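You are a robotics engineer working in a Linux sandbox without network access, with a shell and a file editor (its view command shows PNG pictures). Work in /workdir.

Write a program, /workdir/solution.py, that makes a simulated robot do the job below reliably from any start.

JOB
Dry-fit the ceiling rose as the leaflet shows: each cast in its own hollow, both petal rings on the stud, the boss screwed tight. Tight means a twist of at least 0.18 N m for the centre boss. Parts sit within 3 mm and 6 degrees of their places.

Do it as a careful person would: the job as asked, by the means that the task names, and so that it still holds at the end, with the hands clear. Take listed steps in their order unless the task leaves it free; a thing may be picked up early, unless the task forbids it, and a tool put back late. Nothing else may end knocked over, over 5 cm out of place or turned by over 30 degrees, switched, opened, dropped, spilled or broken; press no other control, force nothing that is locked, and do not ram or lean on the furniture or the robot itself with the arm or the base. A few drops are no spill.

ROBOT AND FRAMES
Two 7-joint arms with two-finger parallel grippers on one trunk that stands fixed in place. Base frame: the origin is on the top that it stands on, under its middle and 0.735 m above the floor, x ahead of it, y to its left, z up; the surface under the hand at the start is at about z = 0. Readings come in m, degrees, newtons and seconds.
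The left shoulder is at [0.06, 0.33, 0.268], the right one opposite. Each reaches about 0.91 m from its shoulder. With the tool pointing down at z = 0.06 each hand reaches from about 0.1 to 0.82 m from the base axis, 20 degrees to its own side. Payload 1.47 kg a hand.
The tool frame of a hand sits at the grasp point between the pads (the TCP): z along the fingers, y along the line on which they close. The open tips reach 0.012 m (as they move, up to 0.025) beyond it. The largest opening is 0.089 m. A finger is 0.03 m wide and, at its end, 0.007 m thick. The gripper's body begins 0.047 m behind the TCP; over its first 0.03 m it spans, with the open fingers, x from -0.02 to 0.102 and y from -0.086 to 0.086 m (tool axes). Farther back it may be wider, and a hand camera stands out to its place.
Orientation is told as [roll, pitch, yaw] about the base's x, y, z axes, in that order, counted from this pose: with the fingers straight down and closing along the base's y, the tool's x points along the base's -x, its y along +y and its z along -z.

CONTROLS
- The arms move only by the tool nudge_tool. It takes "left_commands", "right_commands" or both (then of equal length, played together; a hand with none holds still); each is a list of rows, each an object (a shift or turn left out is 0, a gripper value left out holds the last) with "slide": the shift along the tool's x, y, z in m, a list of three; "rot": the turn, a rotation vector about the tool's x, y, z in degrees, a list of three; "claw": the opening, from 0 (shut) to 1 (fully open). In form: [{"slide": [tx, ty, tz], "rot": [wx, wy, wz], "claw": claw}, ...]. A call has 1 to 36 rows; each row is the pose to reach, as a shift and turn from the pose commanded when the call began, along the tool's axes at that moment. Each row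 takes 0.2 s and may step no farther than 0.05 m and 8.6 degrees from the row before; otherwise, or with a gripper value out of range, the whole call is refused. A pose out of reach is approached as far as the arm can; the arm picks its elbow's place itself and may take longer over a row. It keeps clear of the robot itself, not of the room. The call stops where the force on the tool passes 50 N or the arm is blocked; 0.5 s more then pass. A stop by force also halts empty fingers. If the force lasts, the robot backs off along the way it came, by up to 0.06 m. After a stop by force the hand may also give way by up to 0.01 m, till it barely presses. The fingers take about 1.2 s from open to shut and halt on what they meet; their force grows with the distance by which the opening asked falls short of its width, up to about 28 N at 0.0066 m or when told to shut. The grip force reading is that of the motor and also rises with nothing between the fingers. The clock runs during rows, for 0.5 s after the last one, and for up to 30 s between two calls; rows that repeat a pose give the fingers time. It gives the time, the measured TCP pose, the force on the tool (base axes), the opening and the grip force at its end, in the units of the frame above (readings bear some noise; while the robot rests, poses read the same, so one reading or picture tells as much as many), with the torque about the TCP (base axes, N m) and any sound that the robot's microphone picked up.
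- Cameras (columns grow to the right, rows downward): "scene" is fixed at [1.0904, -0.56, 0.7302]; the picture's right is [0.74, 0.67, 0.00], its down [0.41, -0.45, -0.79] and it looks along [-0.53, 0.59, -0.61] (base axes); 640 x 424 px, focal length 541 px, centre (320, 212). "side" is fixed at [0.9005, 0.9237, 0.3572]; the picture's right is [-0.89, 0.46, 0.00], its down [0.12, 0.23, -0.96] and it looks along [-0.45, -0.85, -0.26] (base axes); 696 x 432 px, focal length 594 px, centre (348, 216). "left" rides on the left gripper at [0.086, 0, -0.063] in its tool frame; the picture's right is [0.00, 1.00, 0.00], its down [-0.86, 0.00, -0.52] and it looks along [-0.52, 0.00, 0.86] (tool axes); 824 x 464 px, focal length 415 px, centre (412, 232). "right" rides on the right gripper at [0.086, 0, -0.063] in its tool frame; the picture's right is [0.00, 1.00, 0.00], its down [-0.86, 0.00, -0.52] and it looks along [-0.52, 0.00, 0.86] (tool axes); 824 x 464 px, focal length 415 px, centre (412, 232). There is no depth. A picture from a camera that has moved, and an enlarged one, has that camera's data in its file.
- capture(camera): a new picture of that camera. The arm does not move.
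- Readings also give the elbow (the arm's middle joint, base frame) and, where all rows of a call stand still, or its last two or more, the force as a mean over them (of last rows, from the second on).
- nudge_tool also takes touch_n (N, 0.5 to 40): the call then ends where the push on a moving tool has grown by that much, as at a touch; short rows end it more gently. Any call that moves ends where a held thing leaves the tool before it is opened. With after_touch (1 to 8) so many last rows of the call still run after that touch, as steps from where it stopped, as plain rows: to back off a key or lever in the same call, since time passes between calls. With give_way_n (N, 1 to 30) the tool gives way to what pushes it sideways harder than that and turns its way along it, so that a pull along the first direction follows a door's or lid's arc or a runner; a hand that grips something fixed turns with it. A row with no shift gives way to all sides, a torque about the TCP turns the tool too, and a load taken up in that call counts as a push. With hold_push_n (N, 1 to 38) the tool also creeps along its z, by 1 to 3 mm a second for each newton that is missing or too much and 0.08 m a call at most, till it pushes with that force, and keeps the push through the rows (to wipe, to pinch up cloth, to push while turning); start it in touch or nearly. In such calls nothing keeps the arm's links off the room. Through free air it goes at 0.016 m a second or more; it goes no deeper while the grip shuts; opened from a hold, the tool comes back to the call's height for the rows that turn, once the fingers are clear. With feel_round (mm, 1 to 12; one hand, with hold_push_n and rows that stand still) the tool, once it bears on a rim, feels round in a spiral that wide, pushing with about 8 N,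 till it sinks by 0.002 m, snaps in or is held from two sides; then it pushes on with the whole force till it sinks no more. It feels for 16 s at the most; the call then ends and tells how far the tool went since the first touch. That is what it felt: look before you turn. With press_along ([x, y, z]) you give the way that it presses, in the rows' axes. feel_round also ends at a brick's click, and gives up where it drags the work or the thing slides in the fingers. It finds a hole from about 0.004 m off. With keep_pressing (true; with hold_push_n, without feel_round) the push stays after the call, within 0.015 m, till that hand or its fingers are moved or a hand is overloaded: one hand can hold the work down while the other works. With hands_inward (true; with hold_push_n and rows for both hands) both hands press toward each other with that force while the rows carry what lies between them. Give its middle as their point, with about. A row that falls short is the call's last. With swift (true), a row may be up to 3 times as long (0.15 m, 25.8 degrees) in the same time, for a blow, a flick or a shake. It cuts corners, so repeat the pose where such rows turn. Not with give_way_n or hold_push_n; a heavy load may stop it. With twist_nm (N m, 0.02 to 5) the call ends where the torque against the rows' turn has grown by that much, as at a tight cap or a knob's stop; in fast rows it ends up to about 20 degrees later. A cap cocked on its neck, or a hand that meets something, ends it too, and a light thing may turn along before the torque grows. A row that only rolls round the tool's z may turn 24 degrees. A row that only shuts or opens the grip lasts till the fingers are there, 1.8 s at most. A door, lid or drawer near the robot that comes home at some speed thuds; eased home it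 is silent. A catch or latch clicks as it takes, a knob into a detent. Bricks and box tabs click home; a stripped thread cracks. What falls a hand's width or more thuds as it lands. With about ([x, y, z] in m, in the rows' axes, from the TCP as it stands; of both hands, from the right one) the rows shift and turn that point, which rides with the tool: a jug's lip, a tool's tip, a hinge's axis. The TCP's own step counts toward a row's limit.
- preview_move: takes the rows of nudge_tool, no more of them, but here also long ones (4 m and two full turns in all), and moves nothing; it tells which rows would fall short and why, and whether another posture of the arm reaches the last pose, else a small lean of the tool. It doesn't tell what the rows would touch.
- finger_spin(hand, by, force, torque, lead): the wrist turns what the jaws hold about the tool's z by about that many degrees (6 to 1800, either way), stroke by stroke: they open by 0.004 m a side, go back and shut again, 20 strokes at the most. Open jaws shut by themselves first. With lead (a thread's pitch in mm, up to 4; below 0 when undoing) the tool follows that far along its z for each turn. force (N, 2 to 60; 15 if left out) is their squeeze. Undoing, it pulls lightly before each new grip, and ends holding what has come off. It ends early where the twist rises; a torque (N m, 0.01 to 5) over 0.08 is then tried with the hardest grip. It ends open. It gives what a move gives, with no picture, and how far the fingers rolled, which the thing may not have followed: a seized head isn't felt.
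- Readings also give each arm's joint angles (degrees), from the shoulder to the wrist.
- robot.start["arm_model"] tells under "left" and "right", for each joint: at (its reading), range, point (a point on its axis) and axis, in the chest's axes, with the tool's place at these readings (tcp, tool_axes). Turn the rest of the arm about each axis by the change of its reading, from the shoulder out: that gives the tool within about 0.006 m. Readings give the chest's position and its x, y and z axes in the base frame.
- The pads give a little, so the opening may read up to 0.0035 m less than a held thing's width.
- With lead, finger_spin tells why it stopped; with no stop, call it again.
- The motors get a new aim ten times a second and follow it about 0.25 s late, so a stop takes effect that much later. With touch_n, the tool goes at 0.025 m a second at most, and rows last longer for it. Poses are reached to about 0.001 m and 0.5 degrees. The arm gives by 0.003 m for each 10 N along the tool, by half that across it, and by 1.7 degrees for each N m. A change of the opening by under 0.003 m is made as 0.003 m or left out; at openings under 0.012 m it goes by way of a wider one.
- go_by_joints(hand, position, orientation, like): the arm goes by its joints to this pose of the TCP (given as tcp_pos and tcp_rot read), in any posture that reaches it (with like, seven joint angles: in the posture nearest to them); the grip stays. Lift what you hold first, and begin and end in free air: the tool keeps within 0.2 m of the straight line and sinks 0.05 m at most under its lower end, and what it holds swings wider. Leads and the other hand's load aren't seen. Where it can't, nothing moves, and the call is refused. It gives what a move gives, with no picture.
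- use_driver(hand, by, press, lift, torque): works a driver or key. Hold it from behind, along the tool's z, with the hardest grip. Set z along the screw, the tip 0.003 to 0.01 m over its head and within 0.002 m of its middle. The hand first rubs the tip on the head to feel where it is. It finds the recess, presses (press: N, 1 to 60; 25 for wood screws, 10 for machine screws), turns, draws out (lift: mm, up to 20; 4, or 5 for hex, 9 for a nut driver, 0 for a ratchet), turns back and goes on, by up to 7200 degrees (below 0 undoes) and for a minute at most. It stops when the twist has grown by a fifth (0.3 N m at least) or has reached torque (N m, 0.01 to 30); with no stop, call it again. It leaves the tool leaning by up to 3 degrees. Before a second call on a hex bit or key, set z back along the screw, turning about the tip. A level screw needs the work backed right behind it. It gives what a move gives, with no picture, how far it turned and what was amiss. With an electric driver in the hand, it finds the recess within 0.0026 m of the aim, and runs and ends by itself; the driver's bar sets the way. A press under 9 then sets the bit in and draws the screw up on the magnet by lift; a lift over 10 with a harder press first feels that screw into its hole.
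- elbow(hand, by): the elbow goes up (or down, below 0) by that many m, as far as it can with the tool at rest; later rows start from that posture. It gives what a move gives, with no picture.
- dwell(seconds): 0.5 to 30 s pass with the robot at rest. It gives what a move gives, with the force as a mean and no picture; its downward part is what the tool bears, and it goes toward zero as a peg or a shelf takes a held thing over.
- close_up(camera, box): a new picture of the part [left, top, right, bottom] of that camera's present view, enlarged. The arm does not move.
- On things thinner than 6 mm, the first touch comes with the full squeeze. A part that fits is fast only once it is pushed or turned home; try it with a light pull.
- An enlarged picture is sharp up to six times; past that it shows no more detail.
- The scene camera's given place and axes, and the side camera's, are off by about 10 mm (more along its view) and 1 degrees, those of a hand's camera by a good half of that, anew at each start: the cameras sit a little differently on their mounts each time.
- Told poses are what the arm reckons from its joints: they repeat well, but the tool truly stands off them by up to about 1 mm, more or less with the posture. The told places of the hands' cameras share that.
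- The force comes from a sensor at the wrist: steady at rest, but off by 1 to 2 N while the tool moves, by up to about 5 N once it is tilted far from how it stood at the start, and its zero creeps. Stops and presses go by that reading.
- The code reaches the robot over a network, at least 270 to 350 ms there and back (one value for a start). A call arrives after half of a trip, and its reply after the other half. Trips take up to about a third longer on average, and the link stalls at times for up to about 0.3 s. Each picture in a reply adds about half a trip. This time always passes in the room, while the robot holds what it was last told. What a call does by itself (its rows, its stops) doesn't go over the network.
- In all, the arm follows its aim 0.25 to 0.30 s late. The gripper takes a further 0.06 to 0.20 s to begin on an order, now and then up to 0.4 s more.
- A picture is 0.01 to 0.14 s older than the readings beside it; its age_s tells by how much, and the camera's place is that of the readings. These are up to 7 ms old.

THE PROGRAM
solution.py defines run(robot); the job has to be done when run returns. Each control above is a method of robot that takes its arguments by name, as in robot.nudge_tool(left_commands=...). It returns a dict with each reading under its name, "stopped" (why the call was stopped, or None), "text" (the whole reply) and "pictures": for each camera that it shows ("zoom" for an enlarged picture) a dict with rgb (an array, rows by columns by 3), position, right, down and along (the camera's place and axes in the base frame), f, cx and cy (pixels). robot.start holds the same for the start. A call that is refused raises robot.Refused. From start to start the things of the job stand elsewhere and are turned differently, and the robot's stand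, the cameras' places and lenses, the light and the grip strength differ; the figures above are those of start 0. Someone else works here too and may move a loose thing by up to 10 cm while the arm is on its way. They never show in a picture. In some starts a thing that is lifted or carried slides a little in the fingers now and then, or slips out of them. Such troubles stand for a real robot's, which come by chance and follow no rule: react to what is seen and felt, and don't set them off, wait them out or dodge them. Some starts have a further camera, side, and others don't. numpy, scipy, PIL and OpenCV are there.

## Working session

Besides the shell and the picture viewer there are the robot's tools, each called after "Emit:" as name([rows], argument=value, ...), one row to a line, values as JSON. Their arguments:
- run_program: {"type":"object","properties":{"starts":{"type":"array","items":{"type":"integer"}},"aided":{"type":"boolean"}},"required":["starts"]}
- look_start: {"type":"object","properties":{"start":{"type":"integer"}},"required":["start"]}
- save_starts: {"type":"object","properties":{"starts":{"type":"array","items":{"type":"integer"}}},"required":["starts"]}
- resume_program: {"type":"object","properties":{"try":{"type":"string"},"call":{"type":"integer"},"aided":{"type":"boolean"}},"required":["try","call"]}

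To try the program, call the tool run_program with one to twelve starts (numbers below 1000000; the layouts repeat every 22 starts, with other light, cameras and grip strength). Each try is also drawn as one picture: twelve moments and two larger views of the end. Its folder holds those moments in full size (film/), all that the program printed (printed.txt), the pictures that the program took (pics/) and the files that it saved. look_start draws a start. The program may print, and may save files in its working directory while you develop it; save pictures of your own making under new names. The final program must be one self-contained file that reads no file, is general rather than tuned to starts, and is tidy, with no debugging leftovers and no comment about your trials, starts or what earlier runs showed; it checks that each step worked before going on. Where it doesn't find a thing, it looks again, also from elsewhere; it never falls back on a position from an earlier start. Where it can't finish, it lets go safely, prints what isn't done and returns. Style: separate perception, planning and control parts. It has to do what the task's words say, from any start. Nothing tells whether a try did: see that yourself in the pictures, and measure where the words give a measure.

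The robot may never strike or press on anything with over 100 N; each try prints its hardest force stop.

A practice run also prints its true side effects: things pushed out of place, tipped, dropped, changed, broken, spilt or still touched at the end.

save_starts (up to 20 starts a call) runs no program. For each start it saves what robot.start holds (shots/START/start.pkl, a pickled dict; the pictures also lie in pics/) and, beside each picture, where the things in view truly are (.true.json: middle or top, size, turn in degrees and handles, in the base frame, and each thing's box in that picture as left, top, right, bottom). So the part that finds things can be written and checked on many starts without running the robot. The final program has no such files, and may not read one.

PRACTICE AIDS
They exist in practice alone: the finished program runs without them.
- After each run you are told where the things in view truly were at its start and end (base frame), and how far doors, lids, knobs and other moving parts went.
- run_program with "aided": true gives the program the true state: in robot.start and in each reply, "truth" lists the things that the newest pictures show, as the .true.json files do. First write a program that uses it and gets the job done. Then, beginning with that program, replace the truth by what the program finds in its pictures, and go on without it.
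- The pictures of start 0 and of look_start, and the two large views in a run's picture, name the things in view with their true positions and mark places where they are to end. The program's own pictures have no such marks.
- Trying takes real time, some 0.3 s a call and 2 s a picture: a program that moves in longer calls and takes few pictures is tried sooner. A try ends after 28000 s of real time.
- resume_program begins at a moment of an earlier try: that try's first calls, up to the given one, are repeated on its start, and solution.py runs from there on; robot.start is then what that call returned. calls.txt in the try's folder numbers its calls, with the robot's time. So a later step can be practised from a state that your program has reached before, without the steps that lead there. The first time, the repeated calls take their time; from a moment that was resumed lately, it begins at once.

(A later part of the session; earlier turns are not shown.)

```bash
cd /workdir && cat src/e_parts.py src/f_kinematics.py
```

```text
# ======================================================================================
# Perception: the loose and the seated parts
# ======================================================================================

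@dataclass
class Spot:
    """A white patch in a picture, and about where its middle lies."""
    view: View
    outline: np.ndarray
    pixel: np.ndarray
    place: np.ndarray
    sharpness: float

    def __post_init__(self):
        self.area = cv2.contourArea(self.outline)
        self.corner = self.outline.min(0) - 12
        self.mask = np.zeros((self.outline.max(0) + 12 - self.corner)[::-1], np.float32)
        cv2.fillPoly(self.mask, [self.outline - self.corner], 1)

    def holds(self, pixels):
        where = (pixels - self.corner).reshape(-1, pixels.shape[-2], 2).astype(np.float32)
        return cv2.remap(self.mask, where, None, cv2.INTER_LINEAR).reshape(pixels.shape[:-1])

    def looks_like_plaster(self):
        around = cv2.dilate(self.mask, np.ones((21, 21))) - cv2.dilate(self.mask, np.ones((7, 7)))
        inside, outside = (self.view.colours(np.argwhere(mask)[None, ::1 + int(mask.sum()) // 500, ::-1] + self.corner)[0]
                           for mask in (self.mask, around))
        red, _, blue = np.median(inside, 0)
        return 0.55 * red < blue < 1.3 * red and np.median(inside.min(1)) > 1.15 * np.median(outside.min(1))


def behind_leaflet(bench, eye, point):
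    return leaflet_distance(bench, np.linspace(point, eye, 80)).min() < 3 * MM


def white_spots(view, bench):
    """Whole patches of a part's size that are whiter than what is round them, at any brightness."""
    white = np.log(tinted(view.levels[0], None) + 12)
    slope = np.hypot(*np.gradient(cv2.GaussianBlur(white, (0, 0), 1)))
    spots = []
    for level in np.arange(3.7, 5.5, 0.12):
        for outline in cv2.findContours((white > level).astype(np.uint8), cv2.RETR_LIST, cv2.CHAIN_APPROX_NONE)[0]:
            if len(outline) < 40 or cv2.contourArea(outline, oriented=True) > -100:
                continue
            moments, outline = cv2.moments(outline), outline[:, 0]
            pixel = np.array([moments["m10"], moments["m01"]]) / moments["m00"]
            place = view.on_level(pixel, bench.ground(view.on_level(pixel, PLATE_TOP)) + 12 * MM)
            area = moments["m00"] * (view.project(place)[1] / view.f) ** 2
            sharpness = np.percentile(slope[outline[:, 1], outline[:, 0]], 25)
            if 250e-6 < area < 5500e-6 and sharpness > 0.02 and view.frames(outline).all():
                spots.append(Spot(view, outline, pixel, place, sharpness))
    kept = []
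    for spot in sorted(spots, key=lambda spot: -spot.sharpness * np.sqrt(spot.area)):
        if (not any(other.holds(spot.outline[::5]).max() + spot.holds(other.outline[::5]).max() for other in kept)
                and bench.over_mat(spot.place, 0.25) and spot.looks_like_plaster()
                and not behind_leaflet(bench, view.eye, spot.place)):
            kept.append(spot)
    return [spot for spot in kept if view.shows(view.on_level(spot.outline[::3], spot.place[2])).all()]


def shown_skin(shape, rotations, to_eye):
    """The areas of a part's skin that face the eye, and how brightly they are lit from above."""
    normals = shape.skin_normals @ np.swapaxes(rotations, -1, -2)
    return (normals @ to_eye).clip(0), (0.15 + 1.4 * unit(normals)[..., 2]).clip(0, 1)


def overlap(spot, shape, poses):
    """How well a part in these poses accounts for a spot: its lit side in it, and nothing left over."""
    areas, light = shown_skin(shape, poses[..., :3, :3], -spot.view.rays(spot.pixel))
    pixels, depth = spot.view.project(apply(poses, shape.skin))
    inside = spot.holds(pixels) * areas
    filled = np.sum(inside * (spot.view.f / depth) ** 2, -1) / spot.area
    return np.sum(inside * light, -1) / np.sum(areas * light, -1) * np.minimum(filled, 1)


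def resting_poses(spot, shape, bench):
    """Groups of poses in which a part would make this spot: seated, standing, tipped or fallen over."""
    def under_spot(rotations, ground):
        weights = np.prod(shown_skin(shape, rotations, -spot.view.rays(spot.pixel)), 0)
        bright = np.sum(shape.skin @ np.swapaxes(rotations, 1, 2) * weights[..., None], 1) / weights.sum(1)[:, None]
        heights = ground - shape.lowest(rotations) + bright[:, 2]
        return make_pose(spot.view.on_level(np.tile(spot.pixel, (len(heights), 1)), heights) - bright, rotations)

    yaws = turn(EZ, np.arange(0, 360, 10))
    standing, ground = yaws[:1] if shape.is_round else yaws, bench.ground(spot.place)
    yield under_spot(standing, ground)
    for rolls in [[90], [160]] if shape.is_round else [[90, -90], [130, -130], [179]]:
        yield under_spot(np.vstack([yaws @ turn(EX, roll) for roll in rolls]), ground)
    if shape in (BROAD_LEAF, SLIM_LEAF):
        yield under_spot(yaws @ turn(EY, -90), ground)
    local = apply(inverse(bench.mat), spot.place[None])[0, :2]
    for axis in np.flatnonzero(np.abs(np.abs(local) - MAT_SIZE / 2) < 0.7 * shape.radius):
        edge = np.cross(EZ, bench.mat[:3, axis] * np.sign(local[axis]))
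        yield under_spot(np.vstack([turn(edge, tilt) @ standing for tilt in (10, 22, 34)]), 0)
    if bench.over_plate(spot.place, shape.radius):
        yield bench.plate @ SEATS[shape]
        yield under_spot(turn(EX, 2) @ standing, ground - HOLLOW_DEPTH / 2)


def attitude_gap(shape, poses, pose):
    """By how many degrees poses are turned from a pose; round parts may spin freely."""
    axes = [2] if shape.is_round else [0, 2]
    return np.max([angle_between(poses[..., :3, axis], pose[:3, axis]) for axis in axes], 0)


def odds_of(pose):
    """Parts mostly stand level."""
    return np.interp(tilt_of(pose), [0, 0.5, 45, 60, 180], [1, 0.94, 0.94, 0.9, 0.85])


def plain_bottom(part, view):
    """1 unless the picture shows relief where the part's flat bottom would have to be."""
    if angle_between(part.pose[:3, 2], part.middle - view.eye) > 60:
        return 1
    bottom = part.shape.skin[part.shape.skin[:, 2] == 0]
    pairs = apply(part.pose, bottom[:, None] + at_height(circle(1.2 * MM, 4), 0))
    white = np.log(tinted(view.colours(view.project(pairs)[0]), None) + 12)
    return np.interp(np.median(np.ptp(white, axis=1)), [0.04, 0.1], [1, 0.6])


def turn_to_petals(part, view):
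    """A round part's pose with its x axis along a petal."""
    shape, angles = part.shape, np.arange(0, 360, 2.5)
    rings = apply(part.pose, np.array([at_height(arc(radius, angles), z) for radius, z in shape.petal_rings]))
    white = np.log(tinted(view.colours(view.project(rings)[0]), None) + 12)
    wave = np.sum((white - white.mean()) * view.shows(rings) * np.exp(1j * shape.petals * np.radians(angles)))
    return part.pose @ make_pose(rotation=turn(EZ, np.degrees(np.angle(wave)) / shape.petals))


def witnesses(bench, views, place, count=3):
    """The views that show a place best: from near, from above and from different sides."""
    ring = place + at_height(circle(0.02, 6), 0)
    views = [view for view in views if view.shows(ring).mean() > 0.6 and not behind_leaflet(bench, view.eye, place)]
    to_eye = np.reshape([view.eye - place for view in views], (-1, 3))
    merit = unit(to_eye)[:, 2] ** 2 * [view.f for view in views] / np.linalg.norm(to_eye, axis=1)
    chosen = []
    while len(chosen) < min(count, len(views)):
        chosen.append(merit.argmax())
        merit *= (0.1 + angle_between(to_eye, to_eye[chosen[-1]]) / 25).clip(0, 1)
        merit[chosen] = 0
    return [views[k] for k in chosen]


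def fit_leaning(bench, shape, start, views, others):
    """A part that does not stand level, as the views show it. It has to rest on something,
    and unless it has fallen over it needs an edge, the plate or another part to lean on."""
    fit = fit_shape(shape, start, views, 4 * MM, (5, 5, 1.5, 8, 8, 10), in_front=others)
    corners, middle = apply(fit.pose, shape.corners), apply(fit.pose, shape.middle[None])[0]
    on_plate = bench.over_plate(corners).any()
    on_parts = any(box_distance(apply(inverse(fit.pose) @ other.pose, other.shape.shell), shape.low, shape.high).min() < 2 * MM
                   for other in others)
    height = np.min(corners[:, 2] - bench.ground(corners, -2 * MM))
    rise = np.clip(height, -HOLLOW_DEPTH * on_plate, 0.03 * on_parts) - height
    if abs(rise) > 0.3 * MM:
        sight = middle - views[0].eye
        fit = fit_shape(shape, shifted(fit.pose, rise * sight / sight[2]), views, 2 * MM, (3, 3, 0.1, 1, 1, 3), in_front=others)
    bottom = apply(fit.pose, shape.points[shape.points[:, 2] == 0])
    under = bench.ground(bottom, 2 * MM)
    on_edge = np.any((under > max(bottom[:, 2].min(), 0) + 2 * MM) & (np.abs(bottom[:, 2] - under) < 3 * MM))
    return Part(shape, fit.pose, fit.score * (1 if on_plate or on_parts or on_edge or tilt_of(fit.pose) > 75 else 0.7))


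def refit(bench, part, views):
    """The part as these views show it, near its pose so far. One that stands level stays so,
    and one that seemed to lean a little may turn out to be level."""
    shape, tilt = part.shape, tilt_of(part.pose)
    near = [other for other in bench.others(part) if other.pose[2, 3] > part.pose[2, 3] - 12 * MM
            and 0.01 < np.linalg.norm(other.middle - part.middle) < other.shape.radius + 0.05]
    levels = np.array([0, MAT_TOP, PLATE_TOP, PLATE_TOP + SEATS[shape][0, 2, 3]])
    level = levels[np.abs(levels - part.pose[2, 3]).argmin()]
    found = []
    for slide in shape.slides:
        if tilt < 12:
            fit = fit_shape(shape, levelled(part.pose @ slide, level), views, 4 * MM, (5, 5, 0.1, 0.1, 0.1, 10), in_front=near)
            found.append(Part(shape, levelled(fit.pose, level), fit.score))
        if tilt > 0.5:
            found.append(fit_leaning(bench, shape, part.pose @ slide, views, near))
    best = max(found, key=lambda option: option.score * odds_of(option.pose) ** 2)
    best.score *= plain_bottom(best, views[0])
    best.sighting = views[0]
    if shape.petals and tilt_of(best.pose) < 45:
        best.pose = turn_to_petals(best, views[0])
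    return best


def identify(spot, bench, views):
    """The part that a spot most likely is, or None."""
    guesses = []
    for shape in SEATS:
        for poses in resting_poses(spot, shape, bench):
            merit = overlap(spot, shape, poses) * odds_of(poses)
            for _ in range(4):
                guesses.append(Part(shape, poses[merit.argmax()], merit.max()))
                merit[attitude_gap(shape, poses, guesses[-1].pose) < 40] = 0
    guesses.sort(key=lambda guess: -guess.score)
    views = [spot.view] + [view for view in witnesses(bench, views, spot.place) if view is not spot.view][:2]
    found = [refit(replace(bench, parts=bench.seated()), guess, views) for guess in guesses[:10] if guess.score > max(0.4, 0.8 * guesses[0].score)]
    for part in found:
        part.score *= odds_of(part.pose) * np.sqrt(overlap(spot, part.shape, part.pose))
    return max(found, key=lambda part: part.score, default=None)


def share_explained(spot, part):
    """The share of a spot that a part covers."""
    areas, _ = shown_skin(part.shape, part.pose[:3, :3], -spot.view.rays(spot.pixel))
    pixels, depth = spot.view.project(apply(part.pose, part.shape.skin))
    return np.sum(spot.holds(pixels) * areas * (spot.view.f / depth) ** 2) / spot.area


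def misfit(part, poses):
    """How far a part's foot lies at most from where it would in each of these poses."""
    shape = part.shape
    if shape.is_round:
        lean = np.radians(attitude_gap(shape, poses, part.pose)) * shape.high[0]
        return np.hypot(np.linalg.norm(poses[..., :3, 3] - part.pose[:3, 3], axis=-1), lean)
    foot = shape.corners[shape.corners[:, 2] == 0]
    return np.linalg.norm(apply(poses, foot) - apply(part.pose, foot), axis=-1).max(-1)


def seat_of(part, plate):
    """The seat that a part is in, or None."""
    misses = misfit(part, plate @ SEATS[part.shape])
    return int(misses.argmin()) if misses.min() < 2.5 * MM else None


def notice_parts(bench, views):
    """Add to the bench the parts that the views show and that it lacks, or has elsewhere."""
    spots = [spot for view in views for spot in white_spots(view, bench)]
    spots.sort(key=lambda spot: np.linalg.norm(spot.view.eye - spot.place) / unit(spot.view.eye - spot.place)[2] ** 2)
    for spot in spots:
        shares = {part: share_explained(spot, part) for part in bench.parts
                  if np.linalg.norm(part.middle - spot.place) < part.shape.radius + 0.1}
        rivals = [part for part, share in shares.items() if share > 0.15]
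        explained = sum(shares.values()) > 0.7
        doubtful = any(part.score < 0.65 and part.sighting in views for part in rivals)
        if any(part.seat is not None for part in rivals) or (explained and not doubtful):
            continue
        best = identify(spot, bench, views)
        if best and best.score > max([0.4] + [part.score if explained else 0.6 for part in rivals]):
            bench.parts = [part for part in bench.parts if part not in rivals] + [best]
            seat = seat_of(best, bench.plate)
            best.seat = seat if seat in bench.free_seats(best.shape) else None


def sight_plate(bench, view, in_front=()):
    """The plate as a close view shows it, so that the camera's small errors drop out."""
    fit = fit_shape(PLATE, bench.plate, [view], 3 * MM, (3, 3, 1, 0.2, 0.2, 1),
                    in_front=[*in_front, *bench.loose()], riders=bench.seated())
    log('plate fit %.2f %.0f' % (fit.score, fit.count))
    return fit.pose if fit.score > 0.4 and fit.count > 15 else None


class InShade:
    """A part under the hand, whose shadow leaves open which side of an edge is the brighter."""
    tint = None

    def __init__(self, shape):
        self.shape, self.middle = shape, shape.middle

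    def edges(self, pose, eye):
        edges = self.shape.edges(pose, eye)
        return replace(edges, contrast=0 * edges.contrast, trust=3 * edges.trust)


def sight_held(held, view, slack=(1.5, 0.5, 0.15, 0.7, 0.7, 3)):
    """A part's pose in the tool's frame, near its pose so far."""
    starts = view.tool @ flat_pose(0, 0, 0, [0] if held.shape.is_round else [0, -1.2, 1.2]) @ held.pose
    fits = [fit_shape(InShade(held.shape), start, [view], 2 * MM, slack, view.tool[:3, :3]) for start in starts]
    best = max(fits, key=lambda fit: fit.score)
    return Part(held.shape, inverse(view.tool) @ best.pose, best.score)


def sits_home(bench, part, views):
    """Whether the views bear out that a part is in its seat."""
    plate = sight_plate(bench, views[0], [part])
    if plate is None:
        return False
    home = plate @ inverse(bench.plate) @ part.pose
    above = [other for other in bench.seated() if other.pose[2, 3] > part.pose[2, 3] + MM]
    fit = fit_shape(InShade(part.shape), home, views, 3 * MM, (3, 3, 0.3, 0.3, 0.3, 5), in_front=above)
    log('HOME', part.shape.name, tw(home, fit.pose), 'sc %.2f misfit %.1f' % (fit.score, 1000 * misfit(Part(part.shape, fit.pose), home))); mark(views[0], Part(part.shape, fit.pose), plate)
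    return fit.score > 0.48 and misfit(Part(part.shape, fit.pose), home) < 2.2 * MM


# ======================================================================================
# Planning: the arms' geometry
# ======================================================================================

SIDE = {"left": -1, "right": 1}
LINK_OFFSETS = np.array([[0, 0, 0], [0, 0, 0], [0, 0, 0.293], [0.0525, 0, 0], [-0.0775, 0, 0.3426],
                         [0, 0, 0], [-0.076, 0, 0.0969], [0, 0, 0.1498]])
JOINT_LOW = np.array([-170, -36, -170, 31, -170, -90, -168])  # leaning far back, the elbow might meet a wall
JOINT_HIGH = np.array([170, 112, 170, 176, 170, 172, 168])
TOOL_DOWN = np.diag([-1.0, 1, -1])

# Rods (link, one end, the other end, radius) that cover the right arm; the left mirrors it.
ARM_RODS = [
    (0, (0, -0.004, 0), (0, 0.03, 0), 0.058),
    (1, (0.018, 0.08, -0.015), (0.012, 0.08, 0.118), 0.045),
    (1, (-0.018, 0.08, -0.015), (-0.012, 0.08, 0.118), 0.045),
    (1, (0, 0.035, 0.11), (0, 0, 0.11), 0.052),
    (1, (0, 0, 0.15), (0, 0, 0.19), 0.050),
    (2, (0, 0.01, -0.07), (0.015, 0.025, -0.02), 0.048),
    (2, (0.0525, 0.022, 0), (0.0525, -0.02, 0), 0.050),
    (3, (0, -0.066, 0), (-0.0775, -0.066, 0.09), 0.048),
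    (3, (-0.0775, 0, 0.09), (-0.0775, 0, 0.20), 0.048),
    (4, (0, -0.03, -0.11), (0, -0.06, -0.07), 0.042),
    (4, (0, -0.06, -0.04), (0, -0.06, 0), 0.046),
    (5, (0, 0, 0), (-0.076, 0, 0), 0.050),
    (5, (-0.076, 0, 0.04), (-0.076, 0, 0.10), 0.048),
]


def rod_points(start, end, spacing=0.04):
    return np.linspace(start, end, 2 + int(np.linalg.norm(np.subtract(end, start)) / spacing))


ARM_BALLS = np.array([(*centre, radius, link) for link, start, end, radius in ARM_RODS
                      for centre in rod_points(start, end)])


def shoulder(hand):
    return np.array([0.06, -0.33 * SIDE[hand], 0.268])


def arm_frames(hand, joints):
    """The tool's pose, and the origin, axes and joint axis of each link, for stacks of joints."""
    origin = np.broadcast_to(shoulder(hand), joints.shape[:-1] + (3,))
    rotation = np.broadcast_to(np.eye(3), joints.shape[:-1] + (3, 3))
    origins, rotations, axes = [], [], []
    for k in range(7):
        axis = EY if k % 2 else EZ * SIDE[hand]
        origin = origin + rotation @ LINK_OFFSETS[k]
        rotation = rotation @ turn(axis, joints[..., k])
        origins.append(origin)
        rotations.append(rotation)
        axes.append(rotation @ axis)
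    tool = make_pose(origin + rotation @ LINK_OFFSETS[7], rotation @ np.diag([-1.0, -1, 1]))
    return tool, np.stack(origins, -2), np.stack(rotations, -3), np.stack(axes, -2)


def tool_pose(hand, joints):
    return arm_frames(hand, joints)[0]


def arm_balls(hand, joints):
    """Centres of the balls that cover the arm."""
    _, origins, rotations, _ = arm_frames(hand, joints)
    link, centres = ARM_BALLS[:, 4].astype(int), ARM_BALLS[:, :3] * (1, SIDE[hand], 1)
    return origins[..., link, :] + (rotations[..., link, :, :] @ centres[..., None])[..., 0]


def solve_joints(hand, poses, swivel=0, near=None):
    """Joints for a stack of tool poses, elbow up, and which of them are within the limits.
    The third joint is held at the swivel, or where the joints to start from have it."""
    side = SIDE[hand]
    to_wrist = poses[:, :3, 3] - 0.2467 * poses[:, :3, 2] - shoulder(hand)
    if near is None:
        heading = np.degrees(np.arctan2(to_wrist[:, 1], to_wrist[:, 0]))
        facing = np.degrees(np.arctan2(poses[:, 1, 0] + poses[:, 0, 1], poses[:, 0, 0] - poses[:, 1, 1]))
        joints = np.tile([0.0, 20, swivel, 90, 0, 70, 0], (len(poses), 1))
        joints[:, 0], joints[:, 6] = side * heading - swivel, side * (heading - facing)
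    else:
        joints = np.array(np.broadcast_to(near, (len(poses), 7)))
    busy = np.flatnonzero(np.linalg.norm(to_wrist, axis=1) < 0.73)
    solved = np.zeros(len(poses), bool)
    for _ in range(40):
        if not len(busy):
            break
        tool, origins, _, axes = arm_frames(hand, joints[busy])
        error = np.c_[poses[busy, :3, 3] - tool[:, :3, 3],
                      0.3 * rotation_vector(poses[busy, :3, :3] @ np.swapaxes(tool[:, :3, :3], 1, 2))]
        slope = np.concatenate([np.cross(axes, tool[:, None, :3, 3] - origins), 0.3 * axes], -1)
        slope[:, 2] = 0
        step = (slope @ np.linalg.solve(np.swapaxes(slope, 1, 2) @ slope + 1e-4 * np.eye(6), error[..., None]))[..., 0]
        joints[busy] += np.degrees(step) * np.minimum(1, 0.5 / (np.abs(step).max(1, keepdims=True) + 1e-9))
        joints[busy, 3] = joints[busy, 3].clip(27, 180)
        solved[busy] = np.abs(error).max(1) < 1e-4
        busy = busy[~solved[busy]]
    if near is None:
        joints[:, ::2] = (joints[:, ::2] + 180) % 360 - 180
    return joints, solved & np.all((joints > JOINT_LOW) & (joints < JOINT_HIGH), 1)
```

```bash
cd /workdir && cat src/g_paths.py
```

```text
# ======================================================================================
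# Planning: clearance, paths and places to look from
# ======================================================================================

HAND_BOXES = np.array([[(-0.030, -0.052, -0.150), (0.030, 0.052, -0.045)],    # body
                       [(0.072, -0.018, -0.092), (0.109, 0.018, -0.051)],     # camera
                       [(0.030, -0.010, -0.150), (0.090, 0.010, -0.090)],     # its stick
                       [(-0.057, -0.020, -0.117), (-0.030, 0.020, -0.073)]])  # plug
HAND_BALLS = np.array([(0, 0.025, -0.12, 0.045), (0, -0.025, -0.12, 0.045), (0, 0.05, -0.06, 0.04),
                       (0, -0.05, -0.06, 0.04), (0, 0.035, 0, 0.03), (0, -0.035, 0, 0.03),
                       (0.092, 0, -0.072, 0.025), (0.06, 0, -0.12, 0.025), (-0.03, 0, -0.095, 0.03)])
TRUNK_BALLS = np.array([(*centre, radius) for start, end, radius in (
    ((0, 0, 0.02), (0, 0, 0.08), 0.05), ((0.03, 0, 0.09), (-0.06, 0, 0.09), 0.035),
    ((-0.04, 0, 0.1), (-0.14, 0, 0.7), 0.025),
    ((0.06, 0.33, 0.02), (0.06, 0.33, 0.2), 0.065), ((0.06, -0.33, 0.02), (0.06, -0.33, 0.2), 0.065),
) for centre in rod_points(start, end, 0.05)])
STUD_POINTS = np.vstack([at_height(circle(3 * MM, 4), z) for z in np.linspace(0, STUD_HEIGHT, 7)])


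def other_hand(hand):
    return HANDS[1 - HANDS.index(hand)]


def hand_boxes(opening):
    return np.vstack([finger_boxes(opening), HAND_BOXES])


def leaflet_distance(bench, points):
    """From the board, and from the stand behind it."""
    local = apply(inverse(bench.leaflet), points)
    length, half = LEAFLET_SIZE[0] / 2, LEAFLET_SIZE[1] / 2
    board = box_distance(apply(inverse(LEAFLET_ON_FOOT), local), (-length, -half, -0.006), (length, half, 0))
    return np.minimum(board, box_distance(local, (-0.17, -half, 0), (-0.06, half, 0.1)))


def ball_gap(centres, radii, others):
    """The least gap between each of a stack of ball sets and a set of other balls."""
    squared = np.sum(centres ** 2, -1)[..., None] + np.sum(others[:, :3] ** 2, 1) - 2 * centres @ others[:, :3].T
    return (np.sqrt(squared.clip(0)) - others[:, 3] - radii[:, None]).min((-1, -2))


def body_balls(hand, joints):
    """Centres and radii of the balls that cover an arm and its hand."""
    centres = np.concatenate([arm_balls(hand, joints), apply(tool_pose(hand, joints), HAND_BALLS[:, :3])], -2)
    return centres, np.r_[ARM_BALLS[:, 3], HAND_BALLS[:, 3]]


def clutter(bench, parts):
    """Points on the stud and on these parts."""
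    return np.vstack([apply(bench.plate, STUD_POINTS)] + [apply(part.pose, part.shape.shell) for part in parts])


def box_gap(tools, boxes, points, limit):
    """For each tool pose, the least distance of points from its boxes, up to a limit."""
    gaps = np.full(len(tools), limit)
    if len(points):
        low, high = boxes[:, 0].min(0) - limit, boxes[:, 1].max(0) + limit
        for batch in np.array_split(np.arange(len(tools)), 1 + len(tools) * len(points) // 400000):
            local = apply(inverse(tools[batch]), points)
            rows, columns = np.nonzero(np.all((local > low) & (local < high), -1))
            near = box_distance(local[rows, columns][:, None], boxes[:, 0], boxes[:, 1]).min(1, initial=limit)
            np.minimum.at(gaps, batch[rows], near)
    return gaps


def ground_gap(bench, tools, points):
    """For each tool pose, the least height over the ground of points that ride with the tool."""
    places = apply(tools, points)
    return (places[..., 2] - bench.ground(places, 3 * MM)).min(-1)


def hand_gaps(bench, tools, opening, parts, limit=0.02):
    """For each tool pose, the hand's gaps to the ground, and to the parts and the leaflet."""
    boxes = hand_boxes(opening)
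    corners = np.vstack([box_corners(*box) for box in boxes])
    rim = apply(bench.leaflet @ LEAFLET_ON_FOOT, LEAFLET.points)
    from_leaflet = np.minimum(leaflet_distance(bench, apply(tools, corners)).min(1),
                              box_gap(tools, boxes, rim, limit + bench.doubt)) - bench.doubt
    from_parts = box_gap(tools, boxes, clutter(bench, parts), limit)
    return ground_gap(bench, tools, corners), np.minimum(from_parts, from_leaflet)


def travel(start, end):
    """About how long a move between postures takes, in degrees of the slowest joint."""
    return (np.abs(end - start) * [1, 1, 1, 1, 0.6, 0.6, 0.4]).max(-1)


class Reach:
    """Where one arm can go from its present joints while the other one stands still."""

    def __init__(self, bench, hand, joints, other_joints):
        self.bench, self.hand, self.joints = bench, hand, joints
        self.other = np.c_[body_balls(other_hand(hand), other_joints)]
        self.margin = 4 * MM + bench.doubt
        self.turning_range = self._turning_range()

    def _turning_range(self):
        """How far the first joint turns either way before the shoulder's hub meets the leaflet."""
        angles = np.arange(-168.0, 169, 2)
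        hub = (ARM_BALLS[:, 4] == 1) & (ARM_BALLS[:, 2] < 0)
        centres = arm_balls(self.hand, np.outer(angles, np.eye(7)[0]))[:, hub]
        gaps = (leaflet_distance(self.bench, centres) - ARM_BALLS[hub, 3]).min(1)
        stretch = np.cumsum(gaps < 2 * MM)
        clear = np.flatnonzero(gaps >= 2 * MM)
        own = angles[stretch == stretch[clear[np.abs(angles[clear] - self.joints[0]).argmin()]]]
        return own[0], own[-1]

    def arm_room(self, joints):
        """For a stack of postures, the room left over from the margins that the arm keeps."""
        centres, radii = body_balls(self.hand, joints)
        link = np.r_[ARM_BALLS[:, 4], [6] * len(HAND_BALLS)]
        arm, upper, outer, wrist = (link > 0) & (link < 6), link == 1, link >= 3, link >= 5
        # With the upper arm upright the robot holds its first joint only loosely.
        sway = 2 + 14 * np.exp(-np.abs(joints[:, 1]) / 7)
        swayed = [(centres[:, upper] - shoulder(self.hand)) @ turn(EZ, way * sway) + shoulder(self.hand) for way in (-1, 1)]
        leaflet = leaflet_distance(self.bench, np.hstack([centres[:, arm], *swayed]))
        itself = np.linalg.norm(centres[:, wrist, None] - centres[:, None, link <= 1], axis=-1)
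        return np.min([
            (leaflet - np.r_[radii[arm], radii[upper], radii[upper]]).min(1) - self.margin,
            (centres[:, arm, 2] - radii[arm] - self.bench.ground(centres[:, arm], 0.05)).min(1) - 0.042,
            ball_gap(centres[:, outer], radii[outer], TRUNK_BALLS) - 0.01,
            ball_gap(centres, radii, self.other) - 0.04,
            (itself - radii[wrist, None] - radii[link <= 1]).min((1, 2)) - 0.02], 0)

    def postures(self, tools, swivels=(0, -15, -30, -50, 20, -75, 45, 75)):
        """For a stack of tool poses, the joints with the least swivel that leave room,
        and for which of the poses there are any."""
        joints, found = np.zeros((len(tools), 7)), np.zeros(len(tools), bool)
        todo = np.arange(len(tools))
        for swivel in swivels:
            if not len(todo):
                break
            solution, solved = solve_joints(self.hand, tools[todo], swivel)
            clear = solved & (solution[:, 0] > self.turning_range[0]) & (solution[:, 0] < self.turning_range[1])
            if clear.any():
                clear[clear] = self.arm_room(solution[clear]) >= 0
            joints[todo[clear]], found[todo[clear]] = solution[clear], True
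            todo = todo[~clear & (solved | (swivel != 0))]
        return joints, found

    def parked(self):
        """A posture high up at the arm's own side."""
        headings = SIDE[self.hand] * np.array([-25, -15, -40, -5, 10])
        places = shoulder(self.hand) + at_height(arc(0.33, headings), 0.17)
        joints, found = self.postures(make_pose(places, turn(EZ, headings + 180) @ TOOL_DOWN))
        return joints[found][0] if found.any() else self.joints

    def viewpoints(self, targets, distances, leans):
        """Postures, and camera poses, from which the hand's camera looks at one of the targets.
        A lean is the camera's from the vertical; at 31 degrees the fingers point straight down."""
        choices = itertools.product(targets, distances, leans, range(0, 360, 20))
        target, distance, lean, yaw = map(np.array, zip(*choices))
        axes = turn(EZ, yaw) @ turn(EY, 31.17 - lean) @ TOOL_DOWN @ CAMERA_IN_TOOL[:3, :3]
        cameras = make_pose(target - distance[:, None] * axes[:, :, 2], axes)
        tools = cameras @ inverse(CAMERA_IN_TOOL)
        joints, found = self.postures(tools, (0, -30, -60, 30))
        if found.any():
            found[found] = np.min(hand_gaps(self.bench, tools[found], FULL_OPENING, self.bench.parts, 0.04), 0) > 0.03
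        return joints[found], cameras[found]


class Router:
    """Finds an arm's way through free air, as postures to pass straight between."""

    def __init__(self, reach, opening, load=None):
        """A load is a part whose pose is given in the tool's frame."""
        self.reach, self.hand, self.opening, self.load = reach, reach.hand, opening, load

    def room(self, joints):
        """Room to spare for the arm, for the hand and for its load, in each posture."""
        bench, tools = self.reach.bench, tool_pose(self.hand, joints)
        margin = 0.012 if self.load else 0.025
        rooms = [self.reach.arm_room(joints),
                 np.min(hand_gaps(bench, tools, self.opening, bench.parts, 0.03), 0) - margin]
        if self.load:
            shell = apply(self.load.pose, self.load.shape.shell)
            box = np.array([[self.load.shape.low, self.load.shape.high]])
            rooms.append(np.min([ground_gap(bench, tools, shell),
                                 box_gap(tools @ self.load.pose, box, clutter(bench, bench.parts), 0.03),
                                 leaflet_distance(bench, apply(tools, shell)).min(1) - bench.doubt], 0) - margin)
        return np.stack(rooms, 1)

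    def passable(self, start, end):
        """Whether a straight move in the joints is clear, and of a kind that the robot accepts."""
        joints = np.linspace(start, end, 4 + int(np.abs(end - start) @ [0.6, 0.6, 0.3, 0.4, 0.2, 0.3, 0.15]))
        places = tool_pose(self.hand, joints)[:, :3, 3]
        if places[:, 2].min() < places[[0, -1], 2].min() - 0.04:
            return False
        if np.linalg.norm(places - np.linspace(places[0], places[-1], len(places)), axis=1).max() > 0.17:
            return False
        room = self.room(joints)
        return np.all(room >= np.minimum(room[[0, -1]].min(0), 0) - 1.5 * MM)

    def waypoints(self, start, goal, wide):
        """Postures between and above the two ends; for a wide search also scattered ones."""
        shares = np.linspace(0, 1, 5)
        between = start + (goal - start) * shares[:, None]
        tools = tool_pose(self.hand, between)
        tools[:, 2, 3] = np.interp(shares, [0, 1], tools[[0, -1], 2, 3])
        points = []
        for rise in (0, 0.015, 0.035, 0.07, 0.14, 0.24, 0.34):
            joints, solved = solve_joints(self.hand, shifted(tools, rise * EZ), near=between)
            points += [joints[solved], between[~solved] + np.array([0, -1, 0, 0.3, 0, 0.5, 0]) * 130 * rise]
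        points = np.vstack(points)
        if wide:
            scatter = np.random.default_rng(0).normal(size=(8, *points.shape)) * [15, 10, 15, 15, 15, 15, 50]
            points = np.vstack([points, *(points + scatter)])
        points = points[np.all((points > JOINT_LOW) & (points < JOINT_HIGH), 1)]
        return points[self.room(points).min(1) >= 0] if len(points) else points

    def route(self, goal, barred=()):
        """The postures on the way to the goal, or None. A load is kept low, so that it can't
        fall far. Barred are pairs of postures between which the robot would not go."""
        start = self.reach.joints
        for wide in (False, True):
            nodes = np.vstack([start, goal, self.waypoints(start, goal, wide)])
            heights = tool_pose(self.hand, nodes)[:, 2, 3]
            costs = (20 + travel(nodes[:, None], nodes)) * (1 + (8 if self.load else 0.3) * np.add.outer(heights, heights))
            for ends in barred:
                costs[np.ix_(*(np.abs(nodes - end).max(1) < 8 for end in ends))] = 0
            cleared = set()
            for _ in range(400):
                before = dijkstra(costs, indices=0, return_predecessors=True)[1]
                if before[1] < 0:
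                    break
                path = [1]
                while path[0]:
                    path.insert(0, before[path[0]])
                for leg in zip(path, path[1:]):
                    if leg not in cleared and not self.passable(*nodes[list(leg)]):
                        costs[leg] = 0
                        break
                    cleared.add(leg)
                else:
                    return nodes[path[1:]]
        return None


def in_sight(bench, cameras, points):
    """For each pose of a hand's camera, which points it shows well with the fingers open."""
    local = apply(inverse(cameras), points)
    across, down = np.abs(local[..., 0]) / local[..., 2], local[..., 1] / local[..., 2]
    seen = (local[..., 2] > 0) & (across < 0.88) & (np.abs(down) < 0.48) & ((down < 0.12) | (across < 0.33))
    to_eye = cameras[:, None, :3, 3] - points
    seen &= (angle_between(to_eye, EZ) < 48) & (np.linalg.norm(to_eye, axis=-1) < 0.52)
    for share in np.linspace(0.1, 0.9, 9):
        seen &= leaflet_distance(bench, points + share * to_eye) > 0.02
    return seen


def plate_views(reach, earlier):
    """Postures that show the whole plate; first those turned farthest from the earlier views."""
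    joints, cameras = reach.viewpoints([reach.bench.plate[:3, 3]], [0.34], [-10, 10, 31])
    merit = -0.1 * travel(reach.joints, joints) - 0.2 * np.abs(joints[:, 2])
    if earlier and len(joints):
        turns = [np.linalg.norm(rotation_vector(cameras[:, :3, :3] @ view.told[:3, :3].T), axis=1) for view in earlier]
        merit += np.degrees(np.min(turns, 0)).clip(0, 95)
    return joints[np.argsort(-merit)]


def leaflet_views(reach):
    """Postures from which the camera faces the leaflet, the squarest first."""
    board = reach.bench.leaflet @ LEAFLET_ON_FOOT
    joints, cameras = reach.viewpoints([board[:3, 3] + 0.03 * EZ], [0.40, 0.46], [31, 45])
    return joints[np.argsort(angle_between(-cameras[:, :3, 2], board[:3, 2]) + 0.1 * travel(reach.joints, joints))]


def spot_views(reach, place, earlier):
    """Postures that show a place from near, first those that add most to the earlier views."""
    joints, cameras = reach.viewpoints([place], [0.26, 0.33], [-20, 0, 15, 31])
    to_eye = cameras[:, :3, 3] - place
    merit = -0.1 * travel(reach.joints, joints) - 0.2 * np.abs(joints[:, 2]) - 100 * np.linalg.norm(to_eye, axis=1)
    for view in earlier:
        merit += angle_between(to_eye, view.eye - place).clip(0, 40)
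    order = np.argsort(-merit)
    return joints[order[in_sight(reach.bench, cameras[order], place[None])[:, 0]]]


def survey_points(bench, border):
    """Where loose parts may lie: on the mat and within a border round it."""
    x, y = (np.linspace(-half, half, int(half / 0.02)) for half in MAT_SIZE / 2 + border)
    points = apply(bench.mat, np.array(list(itertools.product(x, y, [0.01]))))
    return points[leaflet_distance(bench, points) > 0.03]


def plan_survey(reaches, points, cameras_so_far=()):
    """Hands and postures that show each point from two places, besides the cameras so far."""
    targets = points[::max(1, len(points) // 30)]
    options = [reach.viewpoints(targets, [0.33], [-20, 0, 20]) for reach in reaches]
    hands = [reach.hand for reach, (joints, _) in zip(reaches, options) for _ in joints]
    joints, cameras = (np.vstack(column) for column in zip(*options))
    cameras = np.vstack([cameras, np.reshape(cameras_so_far, (-1, 4, 4))])
    seen, to_eye = in_sight(reaches[0].bench, cameras, points), unit(cameras[:, None, :3, 3] - points)
    worth = seen * to_eye[..., 2] ** 2
    wanted, chosen = np.full(len(points), 2.0), []

    def take(k):
        wanted[seen[k]] -= 1
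        worth[:, seen[k]] *= angle_between(to_eye[:, seen[k]], to_eye[k, seen[k]]) > 18

    for k in range(len(joints), len(cameras)):
        take(k)
    while len(joints) and len(chosen) < 12:
        gains = (worth[:len(joints)] @ wanted.clip(0)) * (1 - np.abs(joints) @ [0, 0, 0.002, 0, 0, 0, 0.0007])
        if gains.max() < 0.4 + 0.006 * len(points):
            break
        chosen.append(gains.argmax())
        take(chosen[-1])
    order = [reach.hand for reach in reaches]
    return sorted(((hands[k], joints[k]) for k in chosen), key=lambda look: (order.index(look[0]), look[1][6]))
```

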